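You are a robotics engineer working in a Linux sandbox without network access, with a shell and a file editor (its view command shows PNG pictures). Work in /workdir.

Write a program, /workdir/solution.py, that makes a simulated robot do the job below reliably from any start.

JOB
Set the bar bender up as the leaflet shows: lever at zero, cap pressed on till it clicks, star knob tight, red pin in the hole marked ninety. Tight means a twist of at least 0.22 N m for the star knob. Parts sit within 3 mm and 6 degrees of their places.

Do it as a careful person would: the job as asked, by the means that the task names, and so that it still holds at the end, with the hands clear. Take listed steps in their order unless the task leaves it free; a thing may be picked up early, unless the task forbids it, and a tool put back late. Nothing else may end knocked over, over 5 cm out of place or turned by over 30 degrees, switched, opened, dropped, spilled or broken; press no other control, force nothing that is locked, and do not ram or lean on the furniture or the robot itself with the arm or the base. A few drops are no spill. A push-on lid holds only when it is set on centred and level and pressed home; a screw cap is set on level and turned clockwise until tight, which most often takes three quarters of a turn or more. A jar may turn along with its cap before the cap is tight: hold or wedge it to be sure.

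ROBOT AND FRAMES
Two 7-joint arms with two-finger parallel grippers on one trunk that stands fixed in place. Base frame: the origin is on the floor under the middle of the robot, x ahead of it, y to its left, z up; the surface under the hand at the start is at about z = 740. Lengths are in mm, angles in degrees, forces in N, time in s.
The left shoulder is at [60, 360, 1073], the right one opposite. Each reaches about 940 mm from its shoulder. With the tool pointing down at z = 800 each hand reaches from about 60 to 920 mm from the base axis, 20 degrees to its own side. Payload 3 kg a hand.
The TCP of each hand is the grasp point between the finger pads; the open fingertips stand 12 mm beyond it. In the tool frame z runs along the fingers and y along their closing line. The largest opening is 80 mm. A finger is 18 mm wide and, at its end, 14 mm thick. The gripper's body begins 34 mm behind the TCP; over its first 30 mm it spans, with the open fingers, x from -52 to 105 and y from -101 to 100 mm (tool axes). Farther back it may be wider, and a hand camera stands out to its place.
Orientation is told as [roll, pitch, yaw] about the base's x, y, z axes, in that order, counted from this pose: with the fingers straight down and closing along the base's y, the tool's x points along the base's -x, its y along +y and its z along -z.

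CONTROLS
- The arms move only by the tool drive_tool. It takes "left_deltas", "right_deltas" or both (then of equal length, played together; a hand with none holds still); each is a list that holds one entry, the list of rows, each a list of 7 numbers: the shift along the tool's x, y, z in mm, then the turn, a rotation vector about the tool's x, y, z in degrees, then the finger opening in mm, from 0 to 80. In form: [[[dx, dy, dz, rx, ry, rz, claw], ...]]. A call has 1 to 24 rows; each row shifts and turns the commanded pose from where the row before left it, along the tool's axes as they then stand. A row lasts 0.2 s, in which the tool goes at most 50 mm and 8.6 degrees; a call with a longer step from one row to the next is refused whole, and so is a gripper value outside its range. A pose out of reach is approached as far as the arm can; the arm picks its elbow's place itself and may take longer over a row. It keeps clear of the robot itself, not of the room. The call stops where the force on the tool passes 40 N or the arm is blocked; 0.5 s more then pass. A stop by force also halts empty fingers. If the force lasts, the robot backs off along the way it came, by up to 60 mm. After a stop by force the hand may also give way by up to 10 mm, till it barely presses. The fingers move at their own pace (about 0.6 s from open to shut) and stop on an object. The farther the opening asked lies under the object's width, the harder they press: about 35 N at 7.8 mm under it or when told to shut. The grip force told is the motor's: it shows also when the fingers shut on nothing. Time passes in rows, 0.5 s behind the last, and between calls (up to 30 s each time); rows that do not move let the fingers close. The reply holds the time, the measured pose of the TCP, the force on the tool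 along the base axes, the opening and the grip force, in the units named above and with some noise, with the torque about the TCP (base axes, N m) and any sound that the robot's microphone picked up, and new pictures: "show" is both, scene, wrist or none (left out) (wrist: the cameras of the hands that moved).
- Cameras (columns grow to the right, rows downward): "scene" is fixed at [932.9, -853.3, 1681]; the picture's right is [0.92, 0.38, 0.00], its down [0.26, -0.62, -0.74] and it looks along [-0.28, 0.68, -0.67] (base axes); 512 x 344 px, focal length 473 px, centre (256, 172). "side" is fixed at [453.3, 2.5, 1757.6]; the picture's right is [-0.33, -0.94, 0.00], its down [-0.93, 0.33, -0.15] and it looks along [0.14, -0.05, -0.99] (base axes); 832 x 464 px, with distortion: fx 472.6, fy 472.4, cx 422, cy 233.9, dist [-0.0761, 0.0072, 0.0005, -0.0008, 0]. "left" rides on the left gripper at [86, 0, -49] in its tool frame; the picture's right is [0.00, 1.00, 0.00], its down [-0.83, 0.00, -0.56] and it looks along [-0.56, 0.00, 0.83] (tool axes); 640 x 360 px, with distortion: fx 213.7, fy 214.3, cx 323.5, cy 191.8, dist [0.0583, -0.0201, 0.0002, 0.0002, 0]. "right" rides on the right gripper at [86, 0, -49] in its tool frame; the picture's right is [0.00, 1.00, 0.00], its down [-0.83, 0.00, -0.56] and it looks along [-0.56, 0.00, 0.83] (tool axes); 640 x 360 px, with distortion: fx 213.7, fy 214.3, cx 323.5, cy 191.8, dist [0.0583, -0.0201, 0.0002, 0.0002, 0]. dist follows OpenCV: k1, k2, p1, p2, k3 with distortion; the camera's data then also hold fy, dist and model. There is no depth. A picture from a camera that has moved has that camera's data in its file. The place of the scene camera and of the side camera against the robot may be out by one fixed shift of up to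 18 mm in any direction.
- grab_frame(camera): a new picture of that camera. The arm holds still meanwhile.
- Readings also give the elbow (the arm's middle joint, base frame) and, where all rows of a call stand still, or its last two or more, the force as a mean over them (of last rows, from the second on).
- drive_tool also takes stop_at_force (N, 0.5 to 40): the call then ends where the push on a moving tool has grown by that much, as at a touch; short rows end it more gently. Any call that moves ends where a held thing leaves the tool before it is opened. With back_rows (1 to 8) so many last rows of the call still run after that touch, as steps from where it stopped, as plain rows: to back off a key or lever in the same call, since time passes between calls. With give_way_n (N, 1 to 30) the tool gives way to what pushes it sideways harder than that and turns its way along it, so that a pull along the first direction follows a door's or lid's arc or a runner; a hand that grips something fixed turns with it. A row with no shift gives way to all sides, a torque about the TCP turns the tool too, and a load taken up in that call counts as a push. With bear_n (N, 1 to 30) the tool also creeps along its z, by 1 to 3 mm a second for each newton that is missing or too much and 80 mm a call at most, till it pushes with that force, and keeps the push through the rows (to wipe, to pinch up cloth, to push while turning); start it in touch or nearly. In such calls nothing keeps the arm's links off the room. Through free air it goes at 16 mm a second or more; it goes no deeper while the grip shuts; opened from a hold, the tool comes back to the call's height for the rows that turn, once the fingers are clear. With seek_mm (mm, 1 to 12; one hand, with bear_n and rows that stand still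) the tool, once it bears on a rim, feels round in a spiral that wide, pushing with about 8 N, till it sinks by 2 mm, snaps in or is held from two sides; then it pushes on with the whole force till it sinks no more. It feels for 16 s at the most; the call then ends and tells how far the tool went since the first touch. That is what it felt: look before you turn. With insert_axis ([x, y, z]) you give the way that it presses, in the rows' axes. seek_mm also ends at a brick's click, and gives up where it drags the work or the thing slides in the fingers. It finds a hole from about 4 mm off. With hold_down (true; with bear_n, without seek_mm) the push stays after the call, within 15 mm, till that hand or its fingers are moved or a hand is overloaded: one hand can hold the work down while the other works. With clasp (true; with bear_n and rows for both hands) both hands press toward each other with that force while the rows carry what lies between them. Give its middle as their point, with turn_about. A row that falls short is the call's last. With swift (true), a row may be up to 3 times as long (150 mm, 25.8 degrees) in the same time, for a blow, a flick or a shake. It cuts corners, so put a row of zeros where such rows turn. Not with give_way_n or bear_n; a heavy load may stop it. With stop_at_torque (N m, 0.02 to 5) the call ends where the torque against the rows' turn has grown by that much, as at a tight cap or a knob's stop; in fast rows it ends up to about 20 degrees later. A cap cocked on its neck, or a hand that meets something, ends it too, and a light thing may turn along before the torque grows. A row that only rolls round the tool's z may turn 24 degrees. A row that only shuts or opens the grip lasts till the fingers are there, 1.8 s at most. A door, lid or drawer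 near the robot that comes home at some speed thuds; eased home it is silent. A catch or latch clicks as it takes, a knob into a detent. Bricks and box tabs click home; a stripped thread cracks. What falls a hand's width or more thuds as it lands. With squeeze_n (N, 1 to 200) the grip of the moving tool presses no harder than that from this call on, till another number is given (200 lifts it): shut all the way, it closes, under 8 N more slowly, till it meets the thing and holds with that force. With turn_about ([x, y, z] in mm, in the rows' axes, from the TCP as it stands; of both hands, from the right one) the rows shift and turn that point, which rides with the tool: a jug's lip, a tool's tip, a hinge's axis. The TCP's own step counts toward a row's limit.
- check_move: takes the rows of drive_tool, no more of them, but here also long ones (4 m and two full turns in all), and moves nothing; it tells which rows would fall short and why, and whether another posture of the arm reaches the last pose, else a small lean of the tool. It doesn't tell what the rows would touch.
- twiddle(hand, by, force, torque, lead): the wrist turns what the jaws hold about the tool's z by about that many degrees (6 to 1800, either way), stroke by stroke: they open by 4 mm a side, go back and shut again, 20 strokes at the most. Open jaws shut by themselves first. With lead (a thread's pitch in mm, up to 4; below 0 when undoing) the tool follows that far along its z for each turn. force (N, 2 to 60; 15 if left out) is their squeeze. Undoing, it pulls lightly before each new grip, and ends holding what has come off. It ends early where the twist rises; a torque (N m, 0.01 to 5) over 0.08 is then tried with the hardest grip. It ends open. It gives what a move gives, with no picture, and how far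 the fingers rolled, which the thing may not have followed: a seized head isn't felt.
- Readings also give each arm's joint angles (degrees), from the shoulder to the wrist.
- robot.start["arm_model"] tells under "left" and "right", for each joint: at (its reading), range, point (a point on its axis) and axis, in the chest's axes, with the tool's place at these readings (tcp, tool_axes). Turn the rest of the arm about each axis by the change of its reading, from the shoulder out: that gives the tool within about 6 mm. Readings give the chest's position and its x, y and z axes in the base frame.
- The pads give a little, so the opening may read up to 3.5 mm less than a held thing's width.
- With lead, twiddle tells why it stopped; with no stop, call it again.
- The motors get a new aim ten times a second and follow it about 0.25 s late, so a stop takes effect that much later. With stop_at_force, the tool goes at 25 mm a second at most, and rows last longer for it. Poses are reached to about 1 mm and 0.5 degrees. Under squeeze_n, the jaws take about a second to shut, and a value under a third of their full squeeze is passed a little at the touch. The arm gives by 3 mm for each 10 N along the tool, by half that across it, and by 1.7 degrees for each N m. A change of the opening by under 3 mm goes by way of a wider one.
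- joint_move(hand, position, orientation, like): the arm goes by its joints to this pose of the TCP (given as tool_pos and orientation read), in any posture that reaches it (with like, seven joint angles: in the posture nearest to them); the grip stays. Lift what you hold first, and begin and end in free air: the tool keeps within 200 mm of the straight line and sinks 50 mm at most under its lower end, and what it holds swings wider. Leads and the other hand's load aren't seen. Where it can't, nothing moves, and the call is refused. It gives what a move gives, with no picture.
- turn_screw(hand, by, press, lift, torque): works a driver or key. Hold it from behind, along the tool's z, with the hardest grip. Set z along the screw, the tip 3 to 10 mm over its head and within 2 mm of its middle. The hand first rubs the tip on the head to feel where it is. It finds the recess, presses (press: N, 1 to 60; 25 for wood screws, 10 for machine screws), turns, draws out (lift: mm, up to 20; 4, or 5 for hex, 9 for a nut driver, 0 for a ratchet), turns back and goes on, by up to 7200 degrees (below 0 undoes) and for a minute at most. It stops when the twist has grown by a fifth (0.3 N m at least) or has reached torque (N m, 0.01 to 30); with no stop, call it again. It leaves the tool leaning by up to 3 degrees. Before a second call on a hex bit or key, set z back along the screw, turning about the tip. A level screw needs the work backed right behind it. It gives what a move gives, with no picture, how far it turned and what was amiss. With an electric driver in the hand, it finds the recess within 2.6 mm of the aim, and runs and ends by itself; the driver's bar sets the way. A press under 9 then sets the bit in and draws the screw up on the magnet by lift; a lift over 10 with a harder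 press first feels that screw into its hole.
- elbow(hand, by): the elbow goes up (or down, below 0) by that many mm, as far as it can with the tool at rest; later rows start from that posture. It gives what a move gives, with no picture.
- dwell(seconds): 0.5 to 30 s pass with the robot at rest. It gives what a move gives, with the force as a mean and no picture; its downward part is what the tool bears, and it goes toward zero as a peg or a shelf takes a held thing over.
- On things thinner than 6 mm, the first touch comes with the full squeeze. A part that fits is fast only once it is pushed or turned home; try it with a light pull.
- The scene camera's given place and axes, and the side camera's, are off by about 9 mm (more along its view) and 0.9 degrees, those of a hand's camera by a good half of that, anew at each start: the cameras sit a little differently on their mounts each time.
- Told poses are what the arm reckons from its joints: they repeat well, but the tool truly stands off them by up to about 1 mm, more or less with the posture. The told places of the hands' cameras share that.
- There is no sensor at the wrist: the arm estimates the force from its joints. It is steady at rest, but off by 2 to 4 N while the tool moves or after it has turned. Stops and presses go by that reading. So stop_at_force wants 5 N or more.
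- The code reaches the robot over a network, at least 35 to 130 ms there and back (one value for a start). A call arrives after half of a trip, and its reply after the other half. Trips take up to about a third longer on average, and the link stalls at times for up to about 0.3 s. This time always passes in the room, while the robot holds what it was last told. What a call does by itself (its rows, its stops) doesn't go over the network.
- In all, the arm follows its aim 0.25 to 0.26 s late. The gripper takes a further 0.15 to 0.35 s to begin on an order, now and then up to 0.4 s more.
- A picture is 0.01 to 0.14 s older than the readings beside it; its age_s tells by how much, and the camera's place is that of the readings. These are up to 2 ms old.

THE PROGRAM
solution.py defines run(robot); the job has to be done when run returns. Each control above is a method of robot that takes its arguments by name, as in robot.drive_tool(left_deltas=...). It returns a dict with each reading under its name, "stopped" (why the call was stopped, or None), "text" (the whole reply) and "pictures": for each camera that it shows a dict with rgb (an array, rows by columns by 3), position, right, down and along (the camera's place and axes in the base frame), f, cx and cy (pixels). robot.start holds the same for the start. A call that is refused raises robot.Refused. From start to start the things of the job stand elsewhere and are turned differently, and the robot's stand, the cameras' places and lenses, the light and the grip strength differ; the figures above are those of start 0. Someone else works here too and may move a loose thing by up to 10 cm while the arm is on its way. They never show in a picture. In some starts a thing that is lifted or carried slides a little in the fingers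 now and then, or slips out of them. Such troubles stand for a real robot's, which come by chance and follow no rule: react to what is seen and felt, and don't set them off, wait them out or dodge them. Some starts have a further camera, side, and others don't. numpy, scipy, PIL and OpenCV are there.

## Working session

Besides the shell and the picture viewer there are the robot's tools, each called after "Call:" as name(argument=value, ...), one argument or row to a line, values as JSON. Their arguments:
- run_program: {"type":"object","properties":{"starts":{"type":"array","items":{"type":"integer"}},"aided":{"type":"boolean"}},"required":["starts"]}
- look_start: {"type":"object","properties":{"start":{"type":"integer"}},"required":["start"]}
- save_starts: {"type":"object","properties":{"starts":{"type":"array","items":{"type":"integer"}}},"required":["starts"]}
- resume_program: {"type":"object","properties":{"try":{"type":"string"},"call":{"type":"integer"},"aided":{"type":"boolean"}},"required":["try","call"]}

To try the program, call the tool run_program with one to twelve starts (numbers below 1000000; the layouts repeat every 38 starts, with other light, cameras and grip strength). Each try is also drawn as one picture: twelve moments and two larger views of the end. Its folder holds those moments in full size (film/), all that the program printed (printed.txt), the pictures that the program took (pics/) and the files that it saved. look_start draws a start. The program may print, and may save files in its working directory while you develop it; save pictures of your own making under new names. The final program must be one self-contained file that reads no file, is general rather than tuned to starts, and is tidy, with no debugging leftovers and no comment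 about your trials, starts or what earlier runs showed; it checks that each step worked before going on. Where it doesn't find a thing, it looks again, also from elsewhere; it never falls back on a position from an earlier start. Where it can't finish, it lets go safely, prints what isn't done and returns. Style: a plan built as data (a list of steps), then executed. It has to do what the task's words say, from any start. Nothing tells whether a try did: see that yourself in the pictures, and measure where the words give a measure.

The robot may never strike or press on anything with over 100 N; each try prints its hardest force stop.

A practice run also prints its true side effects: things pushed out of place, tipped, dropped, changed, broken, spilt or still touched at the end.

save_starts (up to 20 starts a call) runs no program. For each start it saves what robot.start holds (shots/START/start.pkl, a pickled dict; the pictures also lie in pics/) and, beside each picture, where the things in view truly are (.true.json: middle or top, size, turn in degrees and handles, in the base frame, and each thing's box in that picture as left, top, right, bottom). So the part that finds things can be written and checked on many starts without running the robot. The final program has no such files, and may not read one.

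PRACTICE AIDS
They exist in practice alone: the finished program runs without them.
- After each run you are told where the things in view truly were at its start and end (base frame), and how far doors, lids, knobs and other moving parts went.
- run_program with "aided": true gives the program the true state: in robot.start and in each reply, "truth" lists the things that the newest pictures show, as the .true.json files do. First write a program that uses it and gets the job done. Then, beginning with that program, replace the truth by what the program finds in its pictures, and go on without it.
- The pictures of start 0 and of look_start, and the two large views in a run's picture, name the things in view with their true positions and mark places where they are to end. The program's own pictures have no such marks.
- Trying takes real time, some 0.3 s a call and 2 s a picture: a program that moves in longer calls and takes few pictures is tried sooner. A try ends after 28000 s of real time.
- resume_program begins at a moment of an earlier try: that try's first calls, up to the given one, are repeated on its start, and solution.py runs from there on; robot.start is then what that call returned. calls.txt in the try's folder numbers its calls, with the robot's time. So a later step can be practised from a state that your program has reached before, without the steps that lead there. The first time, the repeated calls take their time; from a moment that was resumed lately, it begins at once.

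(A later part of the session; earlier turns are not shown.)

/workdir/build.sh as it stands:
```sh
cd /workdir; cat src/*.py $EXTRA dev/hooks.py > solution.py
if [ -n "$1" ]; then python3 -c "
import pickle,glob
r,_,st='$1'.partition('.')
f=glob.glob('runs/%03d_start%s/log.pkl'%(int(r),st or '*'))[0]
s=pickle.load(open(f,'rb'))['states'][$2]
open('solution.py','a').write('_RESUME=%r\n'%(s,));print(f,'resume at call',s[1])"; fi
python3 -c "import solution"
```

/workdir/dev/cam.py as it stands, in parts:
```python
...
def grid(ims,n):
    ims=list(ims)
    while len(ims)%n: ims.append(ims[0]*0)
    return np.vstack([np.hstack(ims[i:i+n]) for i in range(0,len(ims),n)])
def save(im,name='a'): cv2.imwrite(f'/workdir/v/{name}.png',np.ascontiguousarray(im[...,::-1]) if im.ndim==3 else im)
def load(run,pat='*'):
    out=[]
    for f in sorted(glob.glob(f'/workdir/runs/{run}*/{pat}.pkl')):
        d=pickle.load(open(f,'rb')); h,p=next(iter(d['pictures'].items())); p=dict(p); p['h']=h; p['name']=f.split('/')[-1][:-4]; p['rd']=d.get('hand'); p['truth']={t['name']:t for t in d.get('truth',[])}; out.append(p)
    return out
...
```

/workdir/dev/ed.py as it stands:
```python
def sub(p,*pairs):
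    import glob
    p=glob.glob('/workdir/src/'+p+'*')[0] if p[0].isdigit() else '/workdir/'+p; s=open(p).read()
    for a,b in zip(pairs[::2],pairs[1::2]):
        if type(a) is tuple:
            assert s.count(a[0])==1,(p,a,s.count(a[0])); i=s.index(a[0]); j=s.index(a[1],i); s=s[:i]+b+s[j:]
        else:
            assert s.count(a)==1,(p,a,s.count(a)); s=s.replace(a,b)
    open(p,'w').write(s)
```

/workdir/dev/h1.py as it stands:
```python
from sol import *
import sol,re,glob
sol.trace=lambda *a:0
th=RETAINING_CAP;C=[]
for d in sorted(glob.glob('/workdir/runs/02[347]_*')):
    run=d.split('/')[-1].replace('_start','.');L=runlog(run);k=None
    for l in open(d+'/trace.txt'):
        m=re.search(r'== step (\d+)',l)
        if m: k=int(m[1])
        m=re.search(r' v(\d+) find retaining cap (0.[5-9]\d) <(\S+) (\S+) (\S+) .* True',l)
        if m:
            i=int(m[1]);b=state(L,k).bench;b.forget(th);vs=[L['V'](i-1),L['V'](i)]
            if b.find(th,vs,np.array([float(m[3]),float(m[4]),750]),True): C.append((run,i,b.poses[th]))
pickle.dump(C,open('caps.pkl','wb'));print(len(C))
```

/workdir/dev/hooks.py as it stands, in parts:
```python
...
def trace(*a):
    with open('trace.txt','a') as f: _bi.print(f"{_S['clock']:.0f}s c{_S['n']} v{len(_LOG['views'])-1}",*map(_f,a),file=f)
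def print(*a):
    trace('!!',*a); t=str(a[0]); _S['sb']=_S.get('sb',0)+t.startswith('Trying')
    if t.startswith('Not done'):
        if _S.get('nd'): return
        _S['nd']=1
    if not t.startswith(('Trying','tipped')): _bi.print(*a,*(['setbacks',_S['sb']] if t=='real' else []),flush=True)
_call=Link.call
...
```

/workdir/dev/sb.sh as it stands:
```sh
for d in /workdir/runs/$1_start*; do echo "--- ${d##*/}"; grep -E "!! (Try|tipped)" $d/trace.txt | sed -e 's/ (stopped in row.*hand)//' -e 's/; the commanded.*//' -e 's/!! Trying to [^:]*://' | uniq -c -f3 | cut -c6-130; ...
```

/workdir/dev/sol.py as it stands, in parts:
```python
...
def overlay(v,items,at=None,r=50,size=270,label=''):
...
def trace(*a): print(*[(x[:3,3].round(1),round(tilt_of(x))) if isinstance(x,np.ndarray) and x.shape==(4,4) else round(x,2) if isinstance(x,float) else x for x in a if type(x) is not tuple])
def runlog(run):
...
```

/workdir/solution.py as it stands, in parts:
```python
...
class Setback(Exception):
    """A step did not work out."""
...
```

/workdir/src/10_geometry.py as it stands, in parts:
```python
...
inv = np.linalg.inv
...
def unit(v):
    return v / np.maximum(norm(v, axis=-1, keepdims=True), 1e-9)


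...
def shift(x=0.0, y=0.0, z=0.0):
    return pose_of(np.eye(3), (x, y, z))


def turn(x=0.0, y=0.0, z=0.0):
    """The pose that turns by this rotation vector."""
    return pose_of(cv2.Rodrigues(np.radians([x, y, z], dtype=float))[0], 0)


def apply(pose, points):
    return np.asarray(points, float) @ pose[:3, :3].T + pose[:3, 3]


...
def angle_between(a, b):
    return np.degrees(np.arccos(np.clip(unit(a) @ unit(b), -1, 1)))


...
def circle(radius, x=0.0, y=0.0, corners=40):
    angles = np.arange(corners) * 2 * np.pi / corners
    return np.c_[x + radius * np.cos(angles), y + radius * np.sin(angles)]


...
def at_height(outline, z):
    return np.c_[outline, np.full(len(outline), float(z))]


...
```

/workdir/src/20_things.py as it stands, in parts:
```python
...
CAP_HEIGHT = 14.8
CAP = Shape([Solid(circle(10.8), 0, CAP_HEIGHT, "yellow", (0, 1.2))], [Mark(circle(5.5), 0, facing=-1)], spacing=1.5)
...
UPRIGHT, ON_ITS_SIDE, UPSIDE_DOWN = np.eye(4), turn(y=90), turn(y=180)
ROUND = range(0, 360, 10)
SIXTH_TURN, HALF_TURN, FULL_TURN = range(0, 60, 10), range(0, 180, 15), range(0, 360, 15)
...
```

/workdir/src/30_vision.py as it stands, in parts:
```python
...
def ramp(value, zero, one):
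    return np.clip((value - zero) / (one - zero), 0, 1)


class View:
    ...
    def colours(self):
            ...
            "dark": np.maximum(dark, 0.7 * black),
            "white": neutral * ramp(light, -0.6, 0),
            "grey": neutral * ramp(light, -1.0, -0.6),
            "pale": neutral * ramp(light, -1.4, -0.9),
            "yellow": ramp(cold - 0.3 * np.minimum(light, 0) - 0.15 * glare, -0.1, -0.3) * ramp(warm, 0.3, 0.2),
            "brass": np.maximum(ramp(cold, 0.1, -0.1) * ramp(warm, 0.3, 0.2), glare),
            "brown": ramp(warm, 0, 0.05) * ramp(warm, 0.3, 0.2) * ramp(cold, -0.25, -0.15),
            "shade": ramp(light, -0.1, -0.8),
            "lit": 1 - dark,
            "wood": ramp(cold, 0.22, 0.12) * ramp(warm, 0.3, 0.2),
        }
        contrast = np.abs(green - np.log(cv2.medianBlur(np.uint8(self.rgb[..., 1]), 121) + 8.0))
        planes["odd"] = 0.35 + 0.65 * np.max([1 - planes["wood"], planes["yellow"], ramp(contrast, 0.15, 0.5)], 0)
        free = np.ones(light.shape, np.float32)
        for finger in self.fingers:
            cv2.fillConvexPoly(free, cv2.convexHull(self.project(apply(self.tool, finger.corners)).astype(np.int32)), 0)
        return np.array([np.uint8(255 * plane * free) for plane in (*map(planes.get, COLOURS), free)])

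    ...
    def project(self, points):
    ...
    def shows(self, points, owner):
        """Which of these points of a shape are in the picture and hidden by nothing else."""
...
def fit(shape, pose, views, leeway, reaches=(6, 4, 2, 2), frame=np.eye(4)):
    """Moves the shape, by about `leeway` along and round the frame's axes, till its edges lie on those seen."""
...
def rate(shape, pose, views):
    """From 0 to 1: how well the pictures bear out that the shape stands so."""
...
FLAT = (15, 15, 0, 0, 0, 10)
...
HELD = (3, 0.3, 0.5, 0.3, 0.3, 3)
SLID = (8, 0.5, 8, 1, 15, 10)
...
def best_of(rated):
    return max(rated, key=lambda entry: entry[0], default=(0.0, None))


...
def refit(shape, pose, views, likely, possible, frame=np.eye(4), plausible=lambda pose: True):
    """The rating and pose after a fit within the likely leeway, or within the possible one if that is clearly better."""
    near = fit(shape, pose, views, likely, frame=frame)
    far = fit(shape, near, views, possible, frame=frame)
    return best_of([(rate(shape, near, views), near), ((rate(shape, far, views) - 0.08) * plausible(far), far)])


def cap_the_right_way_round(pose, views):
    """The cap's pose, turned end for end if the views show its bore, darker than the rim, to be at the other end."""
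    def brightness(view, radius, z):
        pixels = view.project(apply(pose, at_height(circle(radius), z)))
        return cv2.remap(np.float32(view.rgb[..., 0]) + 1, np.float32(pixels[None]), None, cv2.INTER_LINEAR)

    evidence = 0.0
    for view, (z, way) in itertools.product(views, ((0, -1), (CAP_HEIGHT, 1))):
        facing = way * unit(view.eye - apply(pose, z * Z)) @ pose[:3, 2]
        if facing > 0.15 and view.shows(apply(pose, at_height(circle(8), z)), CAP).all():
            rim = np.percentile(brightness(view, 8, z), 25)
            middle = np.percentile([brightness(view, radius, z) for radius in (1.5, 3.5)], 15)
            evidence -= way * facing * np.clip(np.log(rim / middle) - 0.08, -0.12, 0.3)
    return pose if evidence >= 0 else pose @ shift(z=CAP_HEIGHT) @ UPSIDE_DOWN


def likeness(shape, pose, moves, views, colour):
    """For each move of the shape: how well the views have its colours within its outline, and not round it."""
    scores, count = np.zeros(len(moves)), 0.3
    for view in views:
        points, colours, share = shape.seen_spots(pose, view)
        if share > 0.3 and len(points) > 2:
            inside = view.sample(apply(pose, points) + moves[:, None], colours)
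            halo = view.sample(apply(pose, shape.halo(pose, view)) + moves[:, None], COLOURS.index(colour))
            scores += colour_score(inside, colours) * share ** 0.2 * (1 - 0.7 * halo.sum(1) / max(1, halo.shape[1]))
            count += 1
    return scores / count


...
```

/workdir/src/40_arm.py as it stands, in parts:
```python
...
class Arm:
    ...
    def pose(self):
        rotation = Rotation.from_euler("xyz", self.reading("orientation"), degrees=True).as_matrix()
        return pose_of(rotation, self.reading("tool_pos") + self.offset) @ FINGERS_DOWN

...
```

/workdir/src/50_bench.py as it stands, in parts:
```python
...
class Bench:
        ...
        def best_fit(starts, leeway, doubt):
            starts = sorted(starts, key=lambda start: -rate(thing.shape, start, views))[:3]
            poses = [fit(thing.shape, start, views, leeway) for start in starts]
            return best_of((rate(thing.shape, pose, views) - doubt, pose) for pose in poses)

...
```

```bash
cd /workdir/dev; cp caps.pkl caps1.pkl; python3 - <<'E'
from ed import sub
sub('30',('def cap_the_right_way_round','def likeness'),'''def bore_evidence(pose, views):
    """How clearly the views show the cap's bore, darker than its rim, at the end where this pose has it."""
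    def brightness(view, radius, z):
        pixels = view.project(apply(pose, at_height(circle(radius), z)))
        return cv2.remap(np.float32(view.rgb[..., 0]) + 1, np.float32(pixels[None]), None, cv2.INTER_LINEAR)

    evidence = 0.0
    for view, (z, way) in itertools.product(views, ((0, -1), (CAP_HEIGHT, 1))):
        facing = way * unit(view.eye - apply(pose, z * Z)) @ pose[:3, 2]
        if facing > 0.15 and view.shows(apply(pose, at_height(circle(8), z)), CAP).all():
            rim = np.percentile(brightness(view, 8, z), 25)
            middle = np.percentile([brightness(view, radius, z) for radius in (1.5, 3.5)], 15)
            evidence -= way * facing * np.clip(np.log(rim / middle) - 0.08, -0.12, 0.3)
    return evidence


def cap_the_right_way_round(pose, views):
    """The cap's outline is much the same whichever way it points, so its bore has to tell."""
    middle, options = shift(*apply(pose, CAP_HEIGHT / 2 * Z)), []
    for yaw in (0, 90):
        turned = fit(CAP, middle @ turn(z=yaw) @ inv(middle) @ pose, views, FLAT)
        evidence = bore_evidence(turned, views)
        if evidence < 0:
            turned = fit(CAP, turned @ shift(z=CAP_HEIGHT) @ UPSIDE_DOWN, views, FLAT)
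        trace("cap", yaw, rate(CAP, turned, views), evidence)
        options.append((rate(CAP, turned, views) + abs(evidence) / 2, turned))
    return best_of(options)[1]


''','''            "lit": 1 - dark,\n''','')
E
sed -i 's/^sol.trace=.*/_t=sol.trace;sol.trace=lambda *a:a[0]=="cap" and print("  ",*np.round(a[1:],2),end=" |")/; s/C.append((run,i,b.poses\[th\]))/C.append((run,i,b.poses[th]));print(run,i,b.poses[th][:3,2],L["views"][i]["truth"].get("retaining cap",{}).get("tilt"))/' h1.py; python3 h1.py; python3 - <<'E'
from sol import *
A={(r,i):p for r,i,p in pickle.load(open('caps1.pkl','rb'))};B={(r,i):p for r,i,p in pickle.load(open('caps.pkl','rb'))}
for k in A:
    if k in B and angle_between(A[k][:3,2],B[k][:3,2])>8: print(k,angle_between(A[k][:3,2],B[k][:3,2]))
ims=[]
for k in B:
    L=runlog(k[0])
    for i in (k[1]-1,k[1]): ims.append(overlay(L['V'](i),[(CAP,B[k])],CAP.middle(B[k]),20,130,f'{k[0]} {i}'))
save(grid(ims,12))
E
```

```text
   0.0 0.83 0.16 |   90.0 0.85 0.16 |023.10 37 [-0.  0.  1.] 0
   0.0 0.79 0.09 |   90.0 0.66 -0.08 |023.10 41 [ 0.46 -0.89  0.  ] 89
   0.0 0.87 0.17 |   90.0 0.87 0.17 |023.13 44 [-0.  0.  1.] 0
   0.0 0.86 0.17 |   90.0 0.86 0.17 |023.13 46 [0. 0. 1.] 0
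   0.0 0.74 0.18 |   90.0 0.74 0.18 |023.13 50 [0. 0. 1.] 0
   0.0 0.87 -0.51 |   90.0 0.87 -0.51 |023.13 54 [ 0. -0. -1.] 180
   0.0 0.79 0.08 |   90.0 0.41 -0.02 |023.13 59 [-1.   -0.07 -0.  ] 90
   0.0 0.68 -0.49 |   90.0 0.65 -0.49 |023.5 37 [ 0.  0. -1.] 180
   0.0 0.68 -0.5 |   90.0 0.66 -0.5 |023.5 41 [ 0.  0. -1.] 180
   0.0 0.75 0.09 |   90.0 0.43 -0.02 |023.5 46 [-1.    0.02  0.  ] 90
   0.0 0.66 0.19 |   90.0 0.66 0.19 |023.5 50 [-0. -0.  1.] 0
   0.0 0.85 -0.51 |   90.0 0.85 -0.51 |023.6 38 [ 0. -0. -1.] 180
   0.0 0.81 0.09 |   90.0 0.45 0.03 |023.6 43 [-1.    0.02  0.  ] 90
   0.0 0.83 -0.49 |   90.0 0.82 -0.49 |023.7 43 [-0. -0. -1.] 180
   0.0 0.86 -0.5 |   90.0 0.86 -0.5 |023.7 47 [ 0. -0. -1.] 180
   0.0 0.76 0.09 |   90.0 0.44 -0.02 |023.7 52 [-1.    0.02  0.  ] 90
   0.0 0.69 0.18 |   90.0 0.71 0.18 |023.7 56 [0. 0. 1.] 0
   0.0 0.8 0.15 |   90.0 0.59 0.1 |024.10 49 [-0.15  0.99 -0.  ] 90
   0.0 0.86 -0.5 |   90.0 0.86 -0.5 |024.10 53 [-0.  0. -1.] 180
   0.0 0.85 0.08 |   90.0 0.47 -0.02 |024.10 58 [-1.    0.01 -0.  ] 90
   0.0 0.81 0.11 |   90.0 0.54 -0.15 |024.10 62 [-0.89 -0.45  0.  ] 90
   0.0 0.9 0.06 |   90.0 0.53 -0.09 |024.10 64 [-0.89 -0.45  0.  ] 90
   0.0 0.88 0.06 |   90.0 0.54 -0.09 |024.10 68 [-0.89 -0.45  0.  ] 90
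   0.0 0.89 0.06 |   90.0 0.53 -0.1 |024.10 72 [-0.89 -0.46  0.  ] 90
   0.0 0.86 0.06 |   90.0 0.53 -0.09 |024.10 76 [-0.9  -0.44  0.  ] 90
   0.0 0.88 0.05 |   90.0 0.54 -0.09 |024.10 80 [-0.9  -0.44  0.  ] 90
   0.0 0.89 0.06 |   90.0 0.5 -0.09 |024.10 84 [-0.89 -0.45  0.  ] 90
   0.0 0.93 0.06 |   90.0 0.53 -0.1 |024.10 88 [-0.89 -0.46  0.  ] 88
   0.0 0.89 -0.5 |   90.0 0.88 -0.5 |024.13 43 [ 0. -0. -1.] 180
   0.0 0.88 -0.51 |   90.0 0.88 -0.51 |024.13 47 [ 0. -0. -1.] 180
   0.0 0.77 0.09 |   90.0 0.45 -0.02 |024.13 52 [-1.   -0.02  0.  ] 90
   0.0 0.85 0.17 |   90.0 0.85 0.17 |024.13 57 [0. 0. 1.] 0
   0.0 0.83 0.18 |   90.0 0.81 0.18 |024.13 61 [-0.  0.  1.] 0
   0.0 0.65 0.17 |   90.0 0.67 0.17 |024.13 63 [-0. -0.  1.] 0
   0.0 0.66 -0.5 |   90.0 0.65 -0.5 |024.5 41 [ 0.  0. -1.] 180
   0.0 0.85 -0.49 |   90.0 0.84 -0.49 |024.5 45 [ 0. -0. -1.] 180
   0.0 0.75 0.08 |   90.0 0.43 -0.02 |024.5 50 [-1.   -0.02 -0.  ] 90
   0.0 0.66 0.19 |   90.0 0.67 0.19 |024.5 55 [-0. -0.  1.] 0
   0.0 0.82 -0.21 |   90.0 0.53 -0.02 |024.6 52 [ 0.99 -0.12  0.  ] 90
   0.0 0.76 -0.48 |   90.0 0.75 -0.48 |024.6 56 [ 0.  0. -1.] 180
   0.0 0.78 0.09 |   90.0 0.44 0.03 |024.6 61 [-1.  0.  0.] 90
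   0.0 0.83 -0.49 |   90.0 0.82 -0.49 |024.7 38 [ 0.  0. -1.] 180
   0.0 0.78 -0.49 |   90.0 0.77 -0.49 |024.7 42 [-0. -0. -1.] 180
   0.0 0.74 0.07 |   90.0 0.41 0.03 |024.7 47 [-1.   -0.02  0.  ] 90
   0.0 0.84 0.19 |   90.0 0.87 0.19 |024.7 52 [-0. -0.  1.] 0
   0.0 0.77 -0.11 |   90.0 0.63 0.09 |024.9 58 [-0.18 -0.98  0.  ] 90
   0.0 0.68 0.2 |   90.0 0.69 0.2 |024.9 62 [-0. -0.  1.] 0
   0.0 0.74 -0.5 |   90.0 0.73 -0.5 |027.10 42 [-0.  0. -1.] 180
   0.0 0.73 -0.51 |   90.0 0.71 -0.51 |027.10 46 [ 0. -0. -1.] 180
   0.0 0.84 0.13 |   90.0 0.72 0.1 |027.10 51 [0.5  0.87 0.  ] 90
   0.0 0.85 -0.49 |   90.0 0.86 -0.49 |027.14 41 [ 0.  0. -1.] 180
   0.0 0.78 0.11 |   90.0 0.64 -0.1 |027.14 46 [ 0.21 -0.98  0.  ] 90
   0.0 0.9 -0.5 |   90.0 0.89 -0.5 |027.14 55 [ 0. -0. -1.] 180
   0.0 0.77 -0.13 |   90.0 0.68 0.06 |027.14 60 [ 0.49 -0.87 -0.  ] 90
   0.0 0.87 -0.5 |   90.0 0.87 -0.5 |027.14 69 [ 0.  0. -1.] 180
   0.0 0.72 -0.13 |   90.0 0.65 -0.02 |027.14 73 [ 0.9  -0.43 -0.  ] 90
   0.0 0.84 -0.5 |   90.0 0.85 -0.5 |027.14 82 [ 0. -0. -1.] 180
   0.0 0.77 0.14 |   90.0 0.67 -0.09 |027.14 87 [ 0.51 -0.86 -0.  ] 90
   0.0 0.75 -0.36 |   90.0 0.7 -0.36 |027.14 96 [-0.04  0.05 -1.  ] 180
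   0.0 0.73 -0.48 |   90.0 0.69 -0.48 |027.14 98 [ 0.  0. -1.] 180
   0.0 0.85 0.13 |   90.0 0.72 0.09 |027.14 103 [0.5  0.87 0.  ] 90
   0.0 0.79 -0.54 |   90.0 0.79 -0.54 |027.14 107 [ 0. -0. -1.] 180
   0.0 0.86 -0.49 |   90.0 0.87 -0.49 |027.14 109 [ 0.  0. -1.] 180
   0.0 0.74 0.09 |   90.0 0.79 0.14 |027.14 114 [ 0.52 -0.85  0.  ] 90
   0.0 0.88 -0.5 |   90.0 0.88 -0.5 |027.14 123 [ 0. -0. -1.] 180
   0.0 0.81 -0.2 |   90.0 0.62 -0.03 |027.16 48 [ 0.96 -0.27 -0.  ] 90
   0.0 0.68 -0.5 |   90.0 0.63 -0.5 |027.16 52 [ 0.  0. -1.] 180
   0.0 0.8 0.13 |   90.0 0.72 0.1 |027.16 57 [0.5  0.86 0.  ] 90
   0.0 0.89 -0.48 |   90.0 0.89 -0.48 |027.19 42 [ 0.  0. -1.] 180
   0.0 0.91 -0.5 |   90.0 0.9 -0.5 |027.19 53 [ 0. -0. -1.] 180
   0.0 0.81 0.13 |   90.0 0.7 0.1 |027.19 58 [ 0.51  0.86 -0.  ] 90
   0.0 0.83 -0.49 |   90.0 0.83 -0.49 |027.5 42 [ 0. -0. -1.] 180
   0.0 0.8 0.13 |   90.0 0.67 0.1 |027.5 47 [0.5  0.87 0.  ] 90
   0.0 0.83 -0.5 |   90.0 0.84 -0.5 |027.7 44 [ 0. -0. -1.] 180
   0.0 0.67 -0.51 |   90.0 0.66 -0.51 |027.7 48 [ 0.  0. -1.] 180
   0.0 0.84 0.09 |   90.0 0.69 0.09 |027.7 53 [ 0.5   0.87 -0.  ] 90
76
('027.14', 114) 85.27690293245176
```

View /workdir/v/a.png

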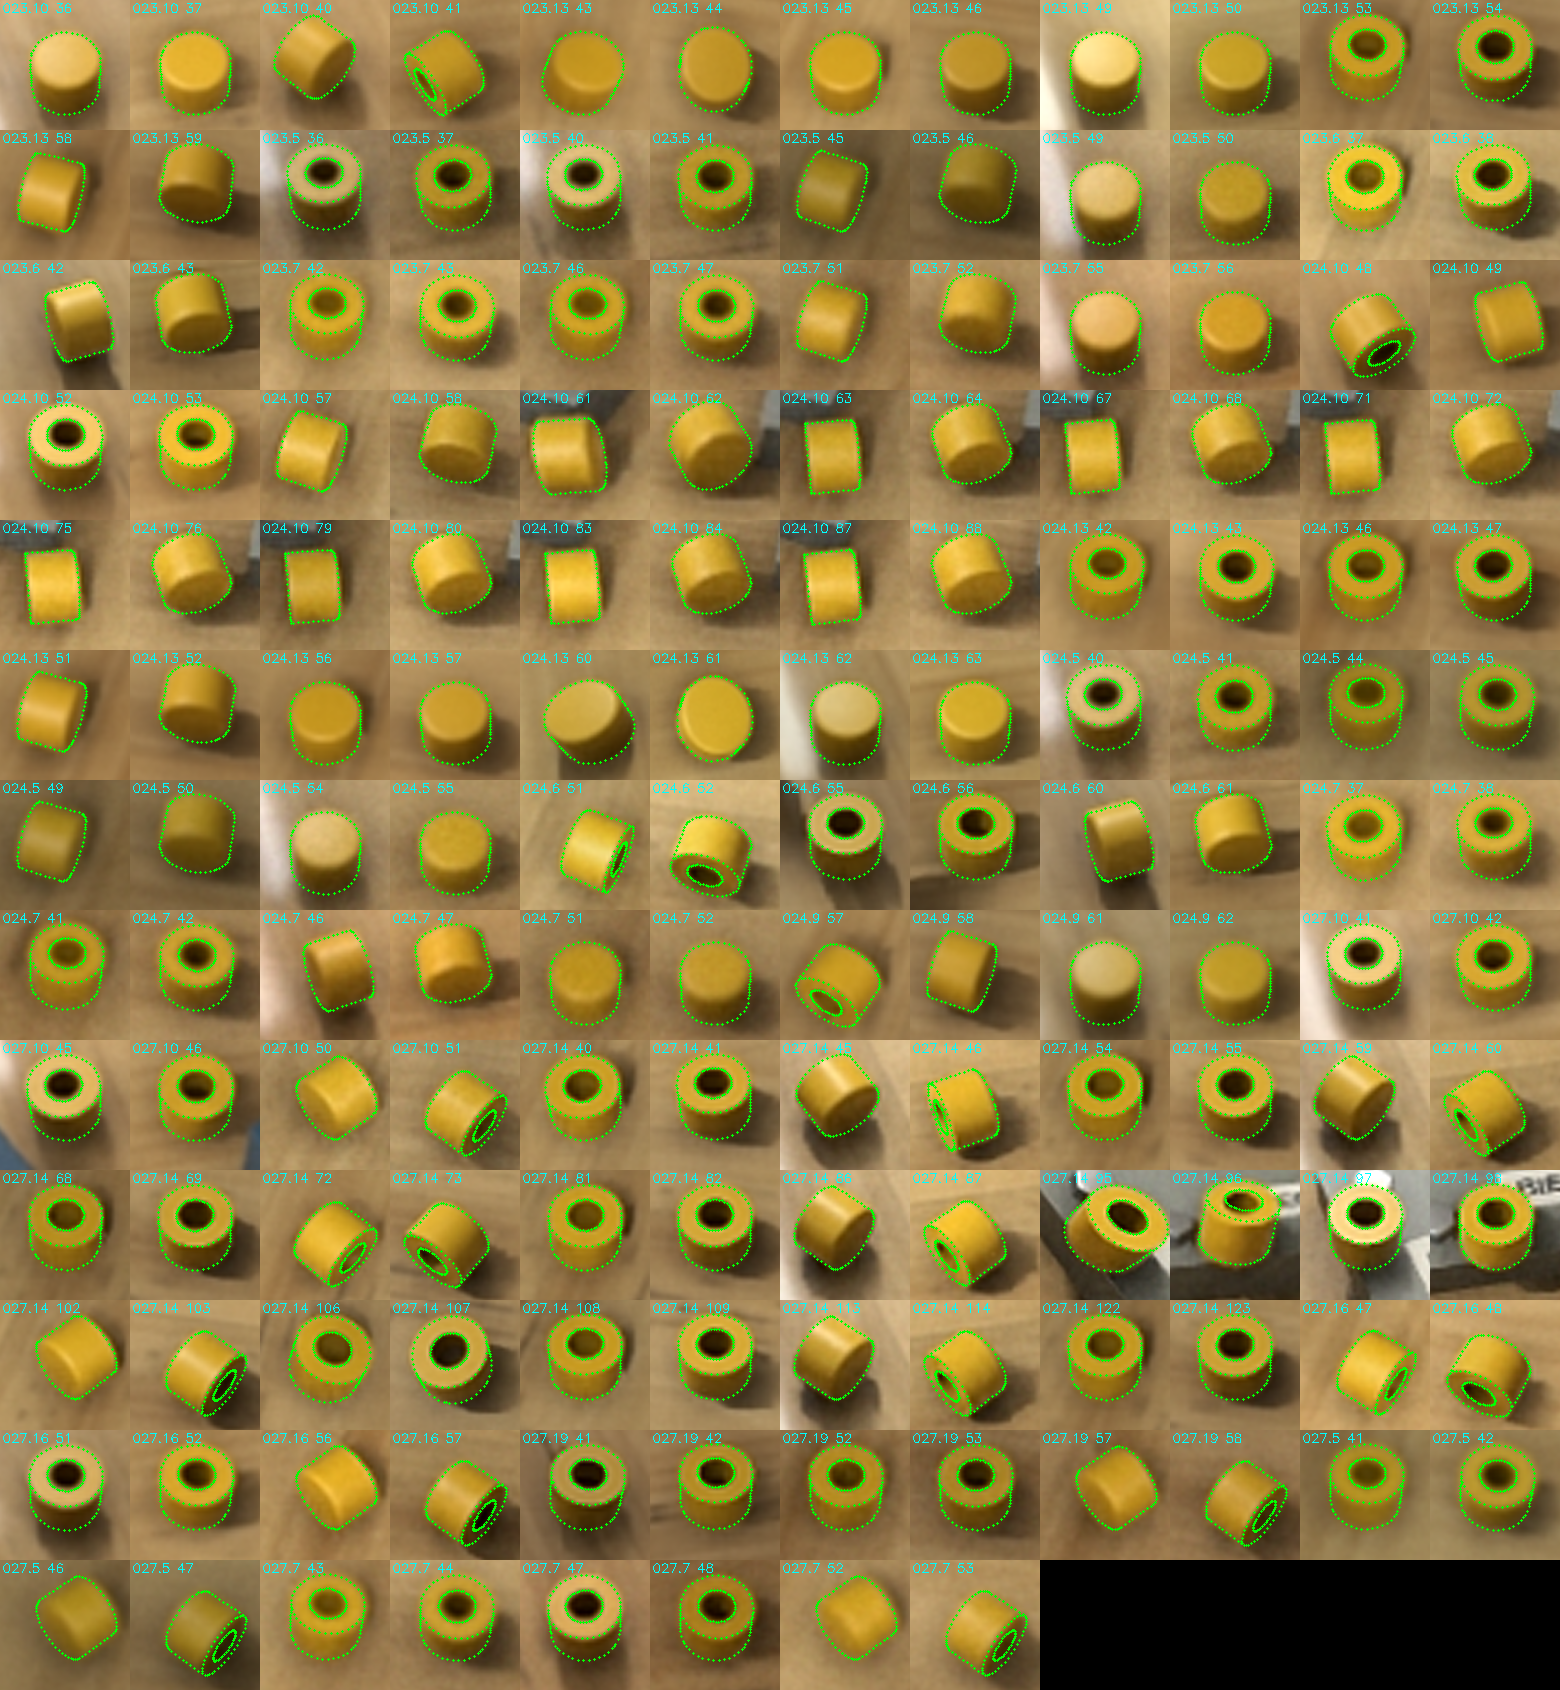

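```bash
cd /workdir/dev; python3 - <<'E'
from ed import sub
sub('50','''        if thing not in self.poses:
            return False
        off =''','''        if thing not in self.poses or (thing.carrier and thing.carrier not in self.poses):
            return False
        off =''')
sub('60','''            if abs(angle) < 0.7:
                return
''','''            if abs(angle) < 0.7:
                print(f"The lever stands {abs(angle):.1f} degrees from zero.")
                return
''','''            raise Setback("the cap has not clicked")
''','''            raise Setback("the cap has not clicked")
        print("The cap has clicked.")
''','''            raise Setback(f"the knob stands a twist of only {twist:.2f} N m")
''','''            raise Setback(f"the knob stands a twist of only {twist:.2f} N m")
        print(f"The knob stands a twist of at least {twist:.2f} N m.")
''','''        except Setback as setback:
            print(f"Trying to {step.aim}: {setback}.")
''','''        except Exception as trouble:  # whatever it is, the hands must still be emptied and taken away
            trace("trouble", "" if isinstance(trouble, Setback) else __import__("traceback").format_exc())
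            print(f"Trying to {step.aim}: {trouble}.")
''')
E
cat > final.py <<'E'
import ast,glob,re,collections
src=''.join(open(f).read() for f in sorted(glob.glob('/workdir/src/*.py')))
drop=set()
for n in ast.walk(ast.parse(src)):
    if isinstance(n,ast.Expr) and isinstance(n.value,ast.Call) and getattr(n.value.func,'id','')=='trace': drop|=set(range(n.lineno,n.end_lineno+1))
out=''.join(l for i,l in enumerate(src.splitlines(True),1) if i not in drop).rstrip()+'\n'
assert 'trace' not in out and 'truth' not in out
T=ast.parse(out);open('/workdir/solution.py','w').write(out)
words=collections.Counter(re.findall(r'[A-Za-z_]\w*',out));names=set()
for n in ast.walk(T):
    if isinstance(n,(ast.FunctionDef,ast.ClassDef)): names.add(n.name)
    if isinstance(n,ast.Name) and isinstance(n.ctx,ast.Store): names.add(n.id)
    if isinstance(n,ast.Attribute) and isinstance(n.ctx,ast.Store): names.add(n.attr)
    if isinstance(n,ast.alias): names.add(n.asname or n.name)
    if isinstance(n,ast.FunctionDef):
        loads={m.id for m in ast.walk(n) if isinstance(m,ast.Name) and isinstance(m.ctx,ast.Load)}
        for m in ast.walk(n):
            x=m.id if isinstance(m,ast.Name) else m.arg if isinstance(m,ast.arg) else None
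            if x and x not in loads and not x.startswith('_') and x!='self': print('unused local',n.name,x)
print('unused',[n for n in names if words[n]<2],'lines',out.count('\n'),'long',[i for i,l in enumerate(out.split('\n'),1) if len(l)>120])
E
python3 final.py; cd ..; python3 -c "import solution"; python3 -m pyflakes solution.py; python3 -m pycodestyle --max-line-length=125 solution.py | head
```

```text
unused local find_fixture score
unused local find_fixture score
unused [] lines 1872 long [392, 451, 469, 715, 1188, 1590, 1757]
python3.13: No module named pyflakes
python3.13: No module named pycodestyle
```

```bash
cd /workdir; for n in 392 451 469 715 1188 1590 1757; do sed -n ${n}p solution.py; done
```

```text
     *(Rest(turn(y=tilt) @ turn(z=spin), (0, 0, 17), "black", 16, FULL_TURN) for tilt in (65, 90) for spin in (15, 45))],
        self.bounds = np.array([[*apply(inv(frame), solid.middle), solid.radius] for _, frame, solid, _ in self.screens])
        black = np.maximum(dark * ramp(cold, -0.15, 0.1) * ramp(abs(warm), 0.35, 0.25), neutral * ramp(light, 0.5, -0.4))
    """The rating and pose after a fit within the likely leeway, or within the possible one if that is clearly better."""
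        down = best_fit([seat @ shift(z=rise) @ turn(z=yaw) for rise in {0, thing.proud} for yaw in thing.rests[0].yaws],
        rating, pose = best_of(refit(hold.thing.shape, shift(z=-sunk) @ arm.pose @ hold.pose, views, HELD, SLID, arm.pose)
        press = cheapest(stance(arm, relief, tool_pose(over, yaw), 0, LEAVING_GAPS) for arm in self.arms for yaw in ROUND)
```

```bash
cd /workdir/dev; python3 - <<'E'
from ed import sub
sub('20','''"black", 16, FULL_TURN) for tilt in (65, 90) for spin in (15, 45))],''','''"black", 16, FULL_TURN)
       for tilt in (65, 90) for spin in (15, 45))],''')
sub('30','''solid.radius] for _, frame, solid, _ in self.screens])''','''solid.radius]
                                for _, frame, solid, _ in self.screens])''',
'''ramp(abs(warm), 0.35, 0.25), neutral * ramp(light, 0.5, -0.4))''','''ramp(abs(warm), 0.35, 0.25),
                           neutral * ramp(light, 0.5, -0.4))''',
'''"""The rating and pose after a fit within the likely leeway, or within the possible one if that is clearly better."""''','''"""The rating and pose after a fit within the likely leeway, or the possible one if that is clearly better."""''')
sub('50','''        down = best_fit([seat @ shift(z=rise) @ turn(z=yaw) for rise in {0, thing.proud} for yaw in thing.rests[0].yaws],
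                        (0.15, 0.15, thing.proud / 3, 0, 0, 10), 0)
''','''        seated = [seat @ shift(z=rise) @ turn(z=yaw) for rise in {0, thing.proud} for yaw in thing.rests[0].yaws]
        down = best_fit(seated, (0.15, 0.15, thing.proud / 3, 0, 0, 10), 0)
''')
sub('60','''        rating, pose = best_of(refit(hold.thing.shape, shift(z=-sunk) @ arm.pose @ hold.pose, views, HELD, SLID, arm.pose)
                               for sunk in (0, 4, 8))
''','''        starts = [shift(z=-sunk) @ arm.pose @ hold.pose for sunk in (0, 4, 8)]
        rating, pose = best_of(refit(hold.thing.shape, start, views, HELD, SLID, arm.pose) for start in starts)
''','''LEAVING_GAPS) for arm in self.arms for yaw in ROUND)''','''LEAVING_GAPS)
                         for arm in self.arms for yaw in ROUND)''')
sub('dev/hooks.py',"""    with open('trace.txt','a')""","""    if a==('trouble',''): return
    with open('trace.txt','a')""","('Trying','tipped')","('Trying','tipped','The lever','The cap','The knob')")
E
python3 final.py; cd ..; EXTRA=dev/x2.py sh build.sh
```

```text
unused local find_fixture score
unused local find_fixture score
unused [] lines 1876 long []
```

Call:
run_program(
  starts=[14,19,9,3,11,17],
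  aided=true,
)

```text
start 14: the program ran to its end; ended at 2302 s after 892 calls; force stops 0; side effects: none; picture: runs/028_start14/film.png
truly, at the start (base frame, mm): bending lever middle [626.0, -324.0, 762.0], turned -6.0 degrees; counter roller middle [624.0, 129.0, 753.0], turned 163.0 degrees; forming roll middle [479.0, -33.0, 753.0], turned 78.0 degrees; nylon washer middle [567.0, -134.0, 744.0], turned 159.0 degrees; stop block middle [470.0, -121.0, 758.0], turned 157.0 degrees; angle pin middle [790.0, -365.0, 768.0], turned 64.0 degrees; retaining cap middle [642.0, 205.0, 747.0], turned -169.0 degrees; star knob middle [778.0, 302.0, 754.0], turned 95.0 degrees; pin block middle [755.0, -420.0, 755.0], turned -90.0 degrees
truly, at the end (base frame, mm): bending lever middle [705.0, -176.0, 778.0], turned -90.0 degrees; counter roller middle [705.0, -117.0, 779.0], turned -5.0 degrees; forming roll middle [705.0, -70.0, 779.0], turned 46.0 degrees; nylon washer middle [705.0, -70.0, 796.0], turned 179.0 degrees; stop block middle [647.0, -112.0, 774.0], turned 90.0 degrees; angle pin middle [772.0, -49.0, 768.0], turned 140.0 degrees; retaining cap middle [705.0, -117.0, 800.0], turned 129.0 degrees; star knob middle [705.0, -70.0, 815.0], turned 69.0 degrees; leaflet middle [952.0, -173.0, 873.0], turned -85.0 degrees; pin block middle [755.0, -420.0, 755.0], turned -90.0 degrees
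Not done: see that the lever is still at zero.
real 2396 cpu 447 MB 234 setbacks 28

start 19: the program ran to its end; ended at 1767 s after 666 calls; force stops 0; side effects: none; picture: runs/028_start19/film.png
truly, at the start (base frame, mm): bending lever middle [569.0, -270.0, 762.0], turned 3.0 degrees; counter roller middle [574.0, 200.0, 753.0], turned 45.0 degrees; forming roll middle [504.0, -77.0, 753.0], turned -59.0 degrees; nylon washer middle [690.0, 212.0, 744.0], turned -85.0 degrees; stop block middle [559.0, -417.0, 758.0], turned -15.0 degrees; angle pin middle [840.0, -328.0, 768.0], turned -106.0 degrees; retaining cap middle [603.0, 283.0, 747.0], turned -137.0 degrees; star knob middle [774.0, 267.0, 754.0], turned -32.0 degrees; pin block middle [705.0, -370.0, 755.0], turned -90.0 degrees
truly, at the end (base frame, mm): bending lever middle [656.0, -126.0, 778.0], turned -90.0 degrees; counter roller middle [656.0, -67.0, 779.0], turned 141.0 degrees; forming roll middle [655.0, -20.0, 779.0], turned 88.0 degrees; nylon washer middle [655.0, -20.0, 796.0], turned -85.0 degrees; stop block middle [597.0, -63.0, 774.0], turned -90.0 degrees; angle pin middle [722.0, 0.0, 768.0], turned 81.0 degrees; retaining cap middle [656.0, -67.0, 800.0], turned 16.0 degrees; star knob middle [655.0, -20.0, 815.0], turned -149.0 degrees
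The bar bender is set up.
real 1852 cpu 293 MB 234 setbacks 1

start 9: the program ran to its end; ended at 1433 s after 573 calls; force stops 0; side effects: none; picture: runs/028_start9/film.png
truly, at the start (base frame, mm): bending lever middle [606.0, -213.0, 762.0], turned -4.0 degrees; counter roller middle [542.0, 252.0, 753.0], turned 68.0 degrees; forming roll middle [657.0, 304.0, 753.0], turned -98.0 degrees; nylon washer middle [555.0, 382.0, 744.0], turned -93.0 degrees; stop block middle [532.0, -372.0, 758.0], turned 15.0 degrees; angle pin middle [687.0, -305.0, 768.0], turned -5.0 degrees; retaining cap middle [710.0, 194.0, 747.0], turned 15.0 degrees; star knob middle [804.0, 289.0, 754.0], turned 79.0 degrees; pin block middle [755.0, -320.0, 755.0], turned -90.0 degrees
truly, at the end (base frame, mm): bending lever middle [704.0, -77.0, 778.0], turned -91.0 degrees; counter roller middle [705.0, -17.0, 779.0], turned -166.0 degrees; forming roll middle [705.0, 30.0, 779.0], turned -64.0 degrees; nylon washer middle [705.0, 30.0, 796.0], turned -92.0 degrees; stop block middle [647.0, -13.0, 774.0], turned -90.0 degrees; angle pin middle [772.0, 51.0, 768.0], turned 141.0 degrees; retaining cap middle [705.0, -17.0, 801.0], turned -71.0 degrees; star knob middle [705.0, 30.0, 815.0], turned -113.0 degrees
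The bar bender is set up.
real 1416 cpu 189 MB 234 setbacks 1

start 3: the program ran to its end; ended at 1668 s after 612 calls; force stops 0; side effects: none; picture: runs/028_start3/film.png
truly, at the start (base frame, mm): bending lever middle [602.0, -209.0, 762.0], turned 14.0 degrees; counter roller middle [516.0, -82.0, 753.0], turned -50.0 degrees; forming roll middle [466.0, 290.0, 753.0], turned -134.0 degrees; nylon washer middle [594.0, 322.0, 744.0], turned 59.0 degrees; stop block middle [794.0, -319.0, 758.0], turned -15.0 degrees; angle pin middle [828.0, -263.0, 768.0], turned 100.0 degrees; retaining cap middle [591.0, 193.0, 747.0], turned 25.0 degrees; star knob middle [699.0, 241.0, 754.0], turned -171.0 degrees; pin block middle [705.0, -320.0, 755.0], turned -90.0 degrees
truly, at the end (base frame, mm): bending lever middle [655.0, -76.0, 778.0], turned -90.0 degrees; counter roller middle [655.0, -16.0, 779.0], turned 16.0 degrees; forming roll middle [655.0, 30.0, 779.0], turned -135.0 degrees; nylon washer middle [655.0, 31.0, 796.0], turned 60.0 degrees; stop block middle [597.0, -13.0, 774.0], turned 90.0 degrees; angle pin middle [722.0, 51.0, 768.0], turned -179.0 degrees; retaining cap middle [655.0, -16.0, 800.0], turned -35.0 degrees; star knob middle [655.0, 30.0, 815.0], turned 156.0 degrees
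The bar bender is set up.
real 1759 cpu 322 MB 234 setbacks 1

start 11: the program ran to its end; ended at 1542 s after 585 calls; force stops 0; side effects: none; picture: runs/028_start11/film.png
truly, at the start (base frame, mm): bending lever middle [798.0, -70.0, 762.0], turned -6.0 degrees; counter roller middle [780.0, 395.0, 753.0], turned 171.0 degrees; forming roll middle [687.0, 379.0, 753.0], turned 9.0 degrees; nylon washer middle [683.0, 505.0, 744.0], turned -132.0 degrees; stop block middle [585.0, -193.0, 758.0], turned -101.0 degrees; angle pin middle [863.0, -168.0, 768.0], turned 163.0 degrees; retaining cap middle [595.0, 257.0, 747.0], turned 127.0 degrees; star knob middle [850.0, 424.0, 754.0], turned -102.0 degrees; pin block middle [805.0, -220.0, 755.0], turned -90.0 degrees
truly, at the end (base frame, mm): bending lever middle [755.0, 24.0, 778.0], turned -90.0 degrees; counter roller middle [755.0, 83.0, 779.0], turned 59.0 degrees; forming roll middle [755.0, 130.0, 779.0], turned 177.0 degrees; nylon washer middle [755.0, 130.0, 796.0], turned -132.0 degrees; stop block middle [697.0, 87.0, 774.0], turned -90.0 degrees; angle pin middle [822.0, 151.0, 768.0], turned -90.0 degrees; retaining cap middle [755.0, 83.0, 800.0], turned -76.0 degrees; star knob middle [755.0, 130.0, 815.0], turned 99.0 degrees
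The bar bender is set up.
real 1590 cpu 261 MB 234 setbacks 1

start 17: the program ran to its end; ended at 1699 s after 655 calls; force stops 0; side effects: none; picture: runs/028_start17/film.png
truly, at the start (base frame, mm): bending lever middle [620.0, -174.0, 762.0], turned 0.0 degrees; counter roller middle [630.0, -85.0, 753.0], turned 102.0 degrees; forming roll middle [801.0, 162.0, 753.0], turned -5.0 degrees; nylon washer middle [493.0, 137.0, 744.0], turned -94.0 degrees; stop block middle [598.0, -326.0, 758.0], turned -132.0 degrees; angle pin middle [790.0, -271.0, 768.0], turned 36.0 degrees; retaining cap middle [660.0, 274.0, 747.0], turned 110.0 degrees; star knob middle [721.0, 258.0, 754.0], turned 54.0 degrees; pin block middle [705.0, -270.0, 755.0], turned -90.0 degrees
truly, at the end (base frame, mm): 
The bar bender is set up.
real 1741 cpu 288 MB 234 setbacks 3
```

```bash
cd /workdir; sh dev/sb.sh 028 | cut -c1-140; grep -c trouble runs/028*/trace.txt; grep -n "on seat bending" runs/028_start9/trace.txt | cut -c1-170; grep -E "heard" runs/028_start9/trace.txt | cut -c1-150
```

```text
--- 028_start11
 1 232s c93 v27 !! tipped counter roller 90
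 1 400s c167 v44 !! tipped retaining cap 90
 1 550s c238 v62  the forming roll is not seen where it was.
 1 621s c262 v68 !! tipped forming roll 90
 1 762s c330 v82 !! tipped star knob 90
 1 830s c352 v86 !! tipped star knob 180
 1 1229s c450 v104 !! tipped stop block 90
 1 1395s c522 v121 !! tipped angle pin 90
--- 028_start14
 1 233s c93 v27 !! tipped counter roller 90
 1 347s c142 v40  the counter roller or a thing beside it lies differently now.
 1 430s c184 v48 !! tipped retaining cap 90
 1 485s c208 v52 !! tipped retaining cap 180
 1 534s c228 v58  stopped in row 11 (right hand): the held thing left the tool
 1 679s c291 v71 !! tipped forming roll 90
 1 878s c383 v92 !! tipped star knob 90
 2 942s c401 v97  the star knob or a thing beside it lies differently now.
 1 1254s c484 v109 !! tipped stop block 90
 1 1298s c503 v115  stopped in row 17 (right hand): the held thing left the tool
 1 1418s c556 v127 !! tipped angle pin 90
 1 1528s c601 v140  stopped in row 19 (right hand): the held thing left the tool
 1 1743s c681 v164  stopped in row 11 (left hand): the held thing left the tool
 1 1812s c706 v172  stopped in row 9 (right hand): the held thing left the tool
 1 2039s c786 v196  stopped in row 23 (left hand): the held thing left the tool
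 1 2094s c807 v202  stopped in row 10 (right hand): the held thing left the tool
 1 2237s c863 v217  stopped in row 16 (right hand): the held thing left the tool
17 2302s c893 v226  too long.
--- 028_start17
 1 295s c118 v32 !! tipped counter roller 90
 1 458s c191 v49 !! tipped retaining cap 90
 1 638s c271 v67 !! tipped forming roll 90
 1 844s c366 v88 !! tipped star knob 90
 1 896s c385 v92 !! tipped star knob 180
 3 1038s c429 v105  the star knob or a thing beside it lies differently now.
 1 1374s c517 v120 !! tipped stop block 90
 1 1537s c590 v137 !! tipped angle pin 90
--- 028_start19
 1 224s c91 v27 !! tipped counter roller 90
 1 416s c173 v44 !! tipped retaining cap 90
 1 459s c194 v48 !! tipped retaining cap 180
 1 656s c279 v66 !! tipped forming roll 90
 1 774s c327 v79  the forming roll is not seen where it was.
 1 928s c398 v95 !! tipped star knob 90
 1 992s c418 v99 !! tipped star knob 180
 1 1408s c518 v117 !! tipped stop block 90
 1 1596s c598 v134 !! tipped angle pin 90
--- 028_start3
 1 242s c94 v27 !! tipped counter roller 90
 1 433s c172 v44 !! tipped retaining cap 90
 1 624s c257 v62 !! tipped forming roll 90
 1 826s c349 v83 !! tipped star knob 90
 1 881s c368 v87 !! tipped star knob 180
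 1 1081s c419 v102  the star knob or a thing beside it lies differently now.
 1 1360s c488 v111 !! tipped stop block 90
 1 1577s c574 v132 !! tipped angle pin 90
--- 028_start9
 1 206s c86 v27  the counter roller or a thing beside it lies differently now.
 1 248s c106 v29 !! tipped counter roller 90
 1 424s c182 v46 !! tipped retaining cap 90
 1 460s c201 v50 !! tipped retaining cap 180
 1 649s c286 v68 !! tipped forming roll 90
 1 783s c354 v82 !! tipped star knob 90
 1 1102s c428 v93 !! tipped stop block 90
 1 1337s c532 v117 !! tipped angle pin 90
runs/028_start11/trace.txt:0
runs/028_start14/trace.txt:17
runs/028_start17/trace.txt:0
runs/028_start19/trace.txt:0
runs/028_start3/trace.txt:0
runs/028_start9/trace.txt:0
27:157s c58 v21 on seat bending lever 0.83 0.64 [0.21 0.18 0 0 0 -0.44] E[-0.1 0.1 -0.2 yaw 0.4]
30:162s c61 v23 on seat bending lever 0.84 0.65 [0.24 0.01 0 0 0 -12.34] E[0.1 -0.1 -0.2 yaw 0.5]
32:186s c74 v25 on seat bending lever 0.82 0.63 [0.13 -0.26 0 0 0 -0.07] E[0.6 0.1 -0.2 yaw -0.2]
49:266s c113 v33 on seat bending lever 0.81 0.64 [-0.04 -0.36 0 0 0 -0.14] E[0.3 0.0 -0.2 yaw -0.3]
57:353s c144 v40 on seat bending lever 0.83 0.64 [-0.01 -0.29 0 0 0 -0.11] 
85:487s c210 v54 on seat bending lever 0.81 0.61 [-0.10 -0.12 0 0 0 -0.10] E[0.3 0.2 -0.2 yaw -0.2]
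95:556s c239 v61 on seat bending lever 0.82 0.62 [-0.03 -0.20 0 0 0 -0.08] E[0.4 0.2 -0.2 yaw -0.2]
118:676s c295 v72 on seat bending lever 0.81 0.64 [0.38 -0.15 0 0 0 -0.19] E[0.6 0.2 -0.2 yaw 0.7]
145:825s c363 v86 on seat bending lever 0.77 0.57 [0.06 0.01 0 0 0 -0.18] E[0.3 0.4 -0.2 yaw 0.7]
172:1124s c436 v97 on seat bending lever 0.79 0.59 [0.00 0.07 0 0 0 -0.27] E[0.1 0.4 -0.2 yaw 0.6]
180:1179s c461 v104 on seat bending lever 0.76 0.58 [-0.02 -0.05 0 0 0 -0.23] E[0.2 0.3 -0.2 yaw 0.6]
188:1247s c489 v111 on seat bending lever 0.77 0.59 [0.14 -0.08 0 0 0 -0.21] E[0.4 0.3 -0.2 yaw 0.7]
207:1356s c539 v121 on seat bending lever 0.75 0.58 [0.22 -0.08 0 0 0 -0.14] E[0.6 0.3 -0.2 yaw 0.7]
221:1412s c566 v127 on seat bending lever 0.77 0.60 [0.05 -0.12 0 0 0 -0.19] E[0.3 0.2 -0.2 yaw 0.7]
613s c267 v65   * drive_tool {'stop_at_force': 32}  {'heard': 'snap'} [-5.0, 4.0, 16.5] [0.0, 0.25, 0.1] 0.00
```

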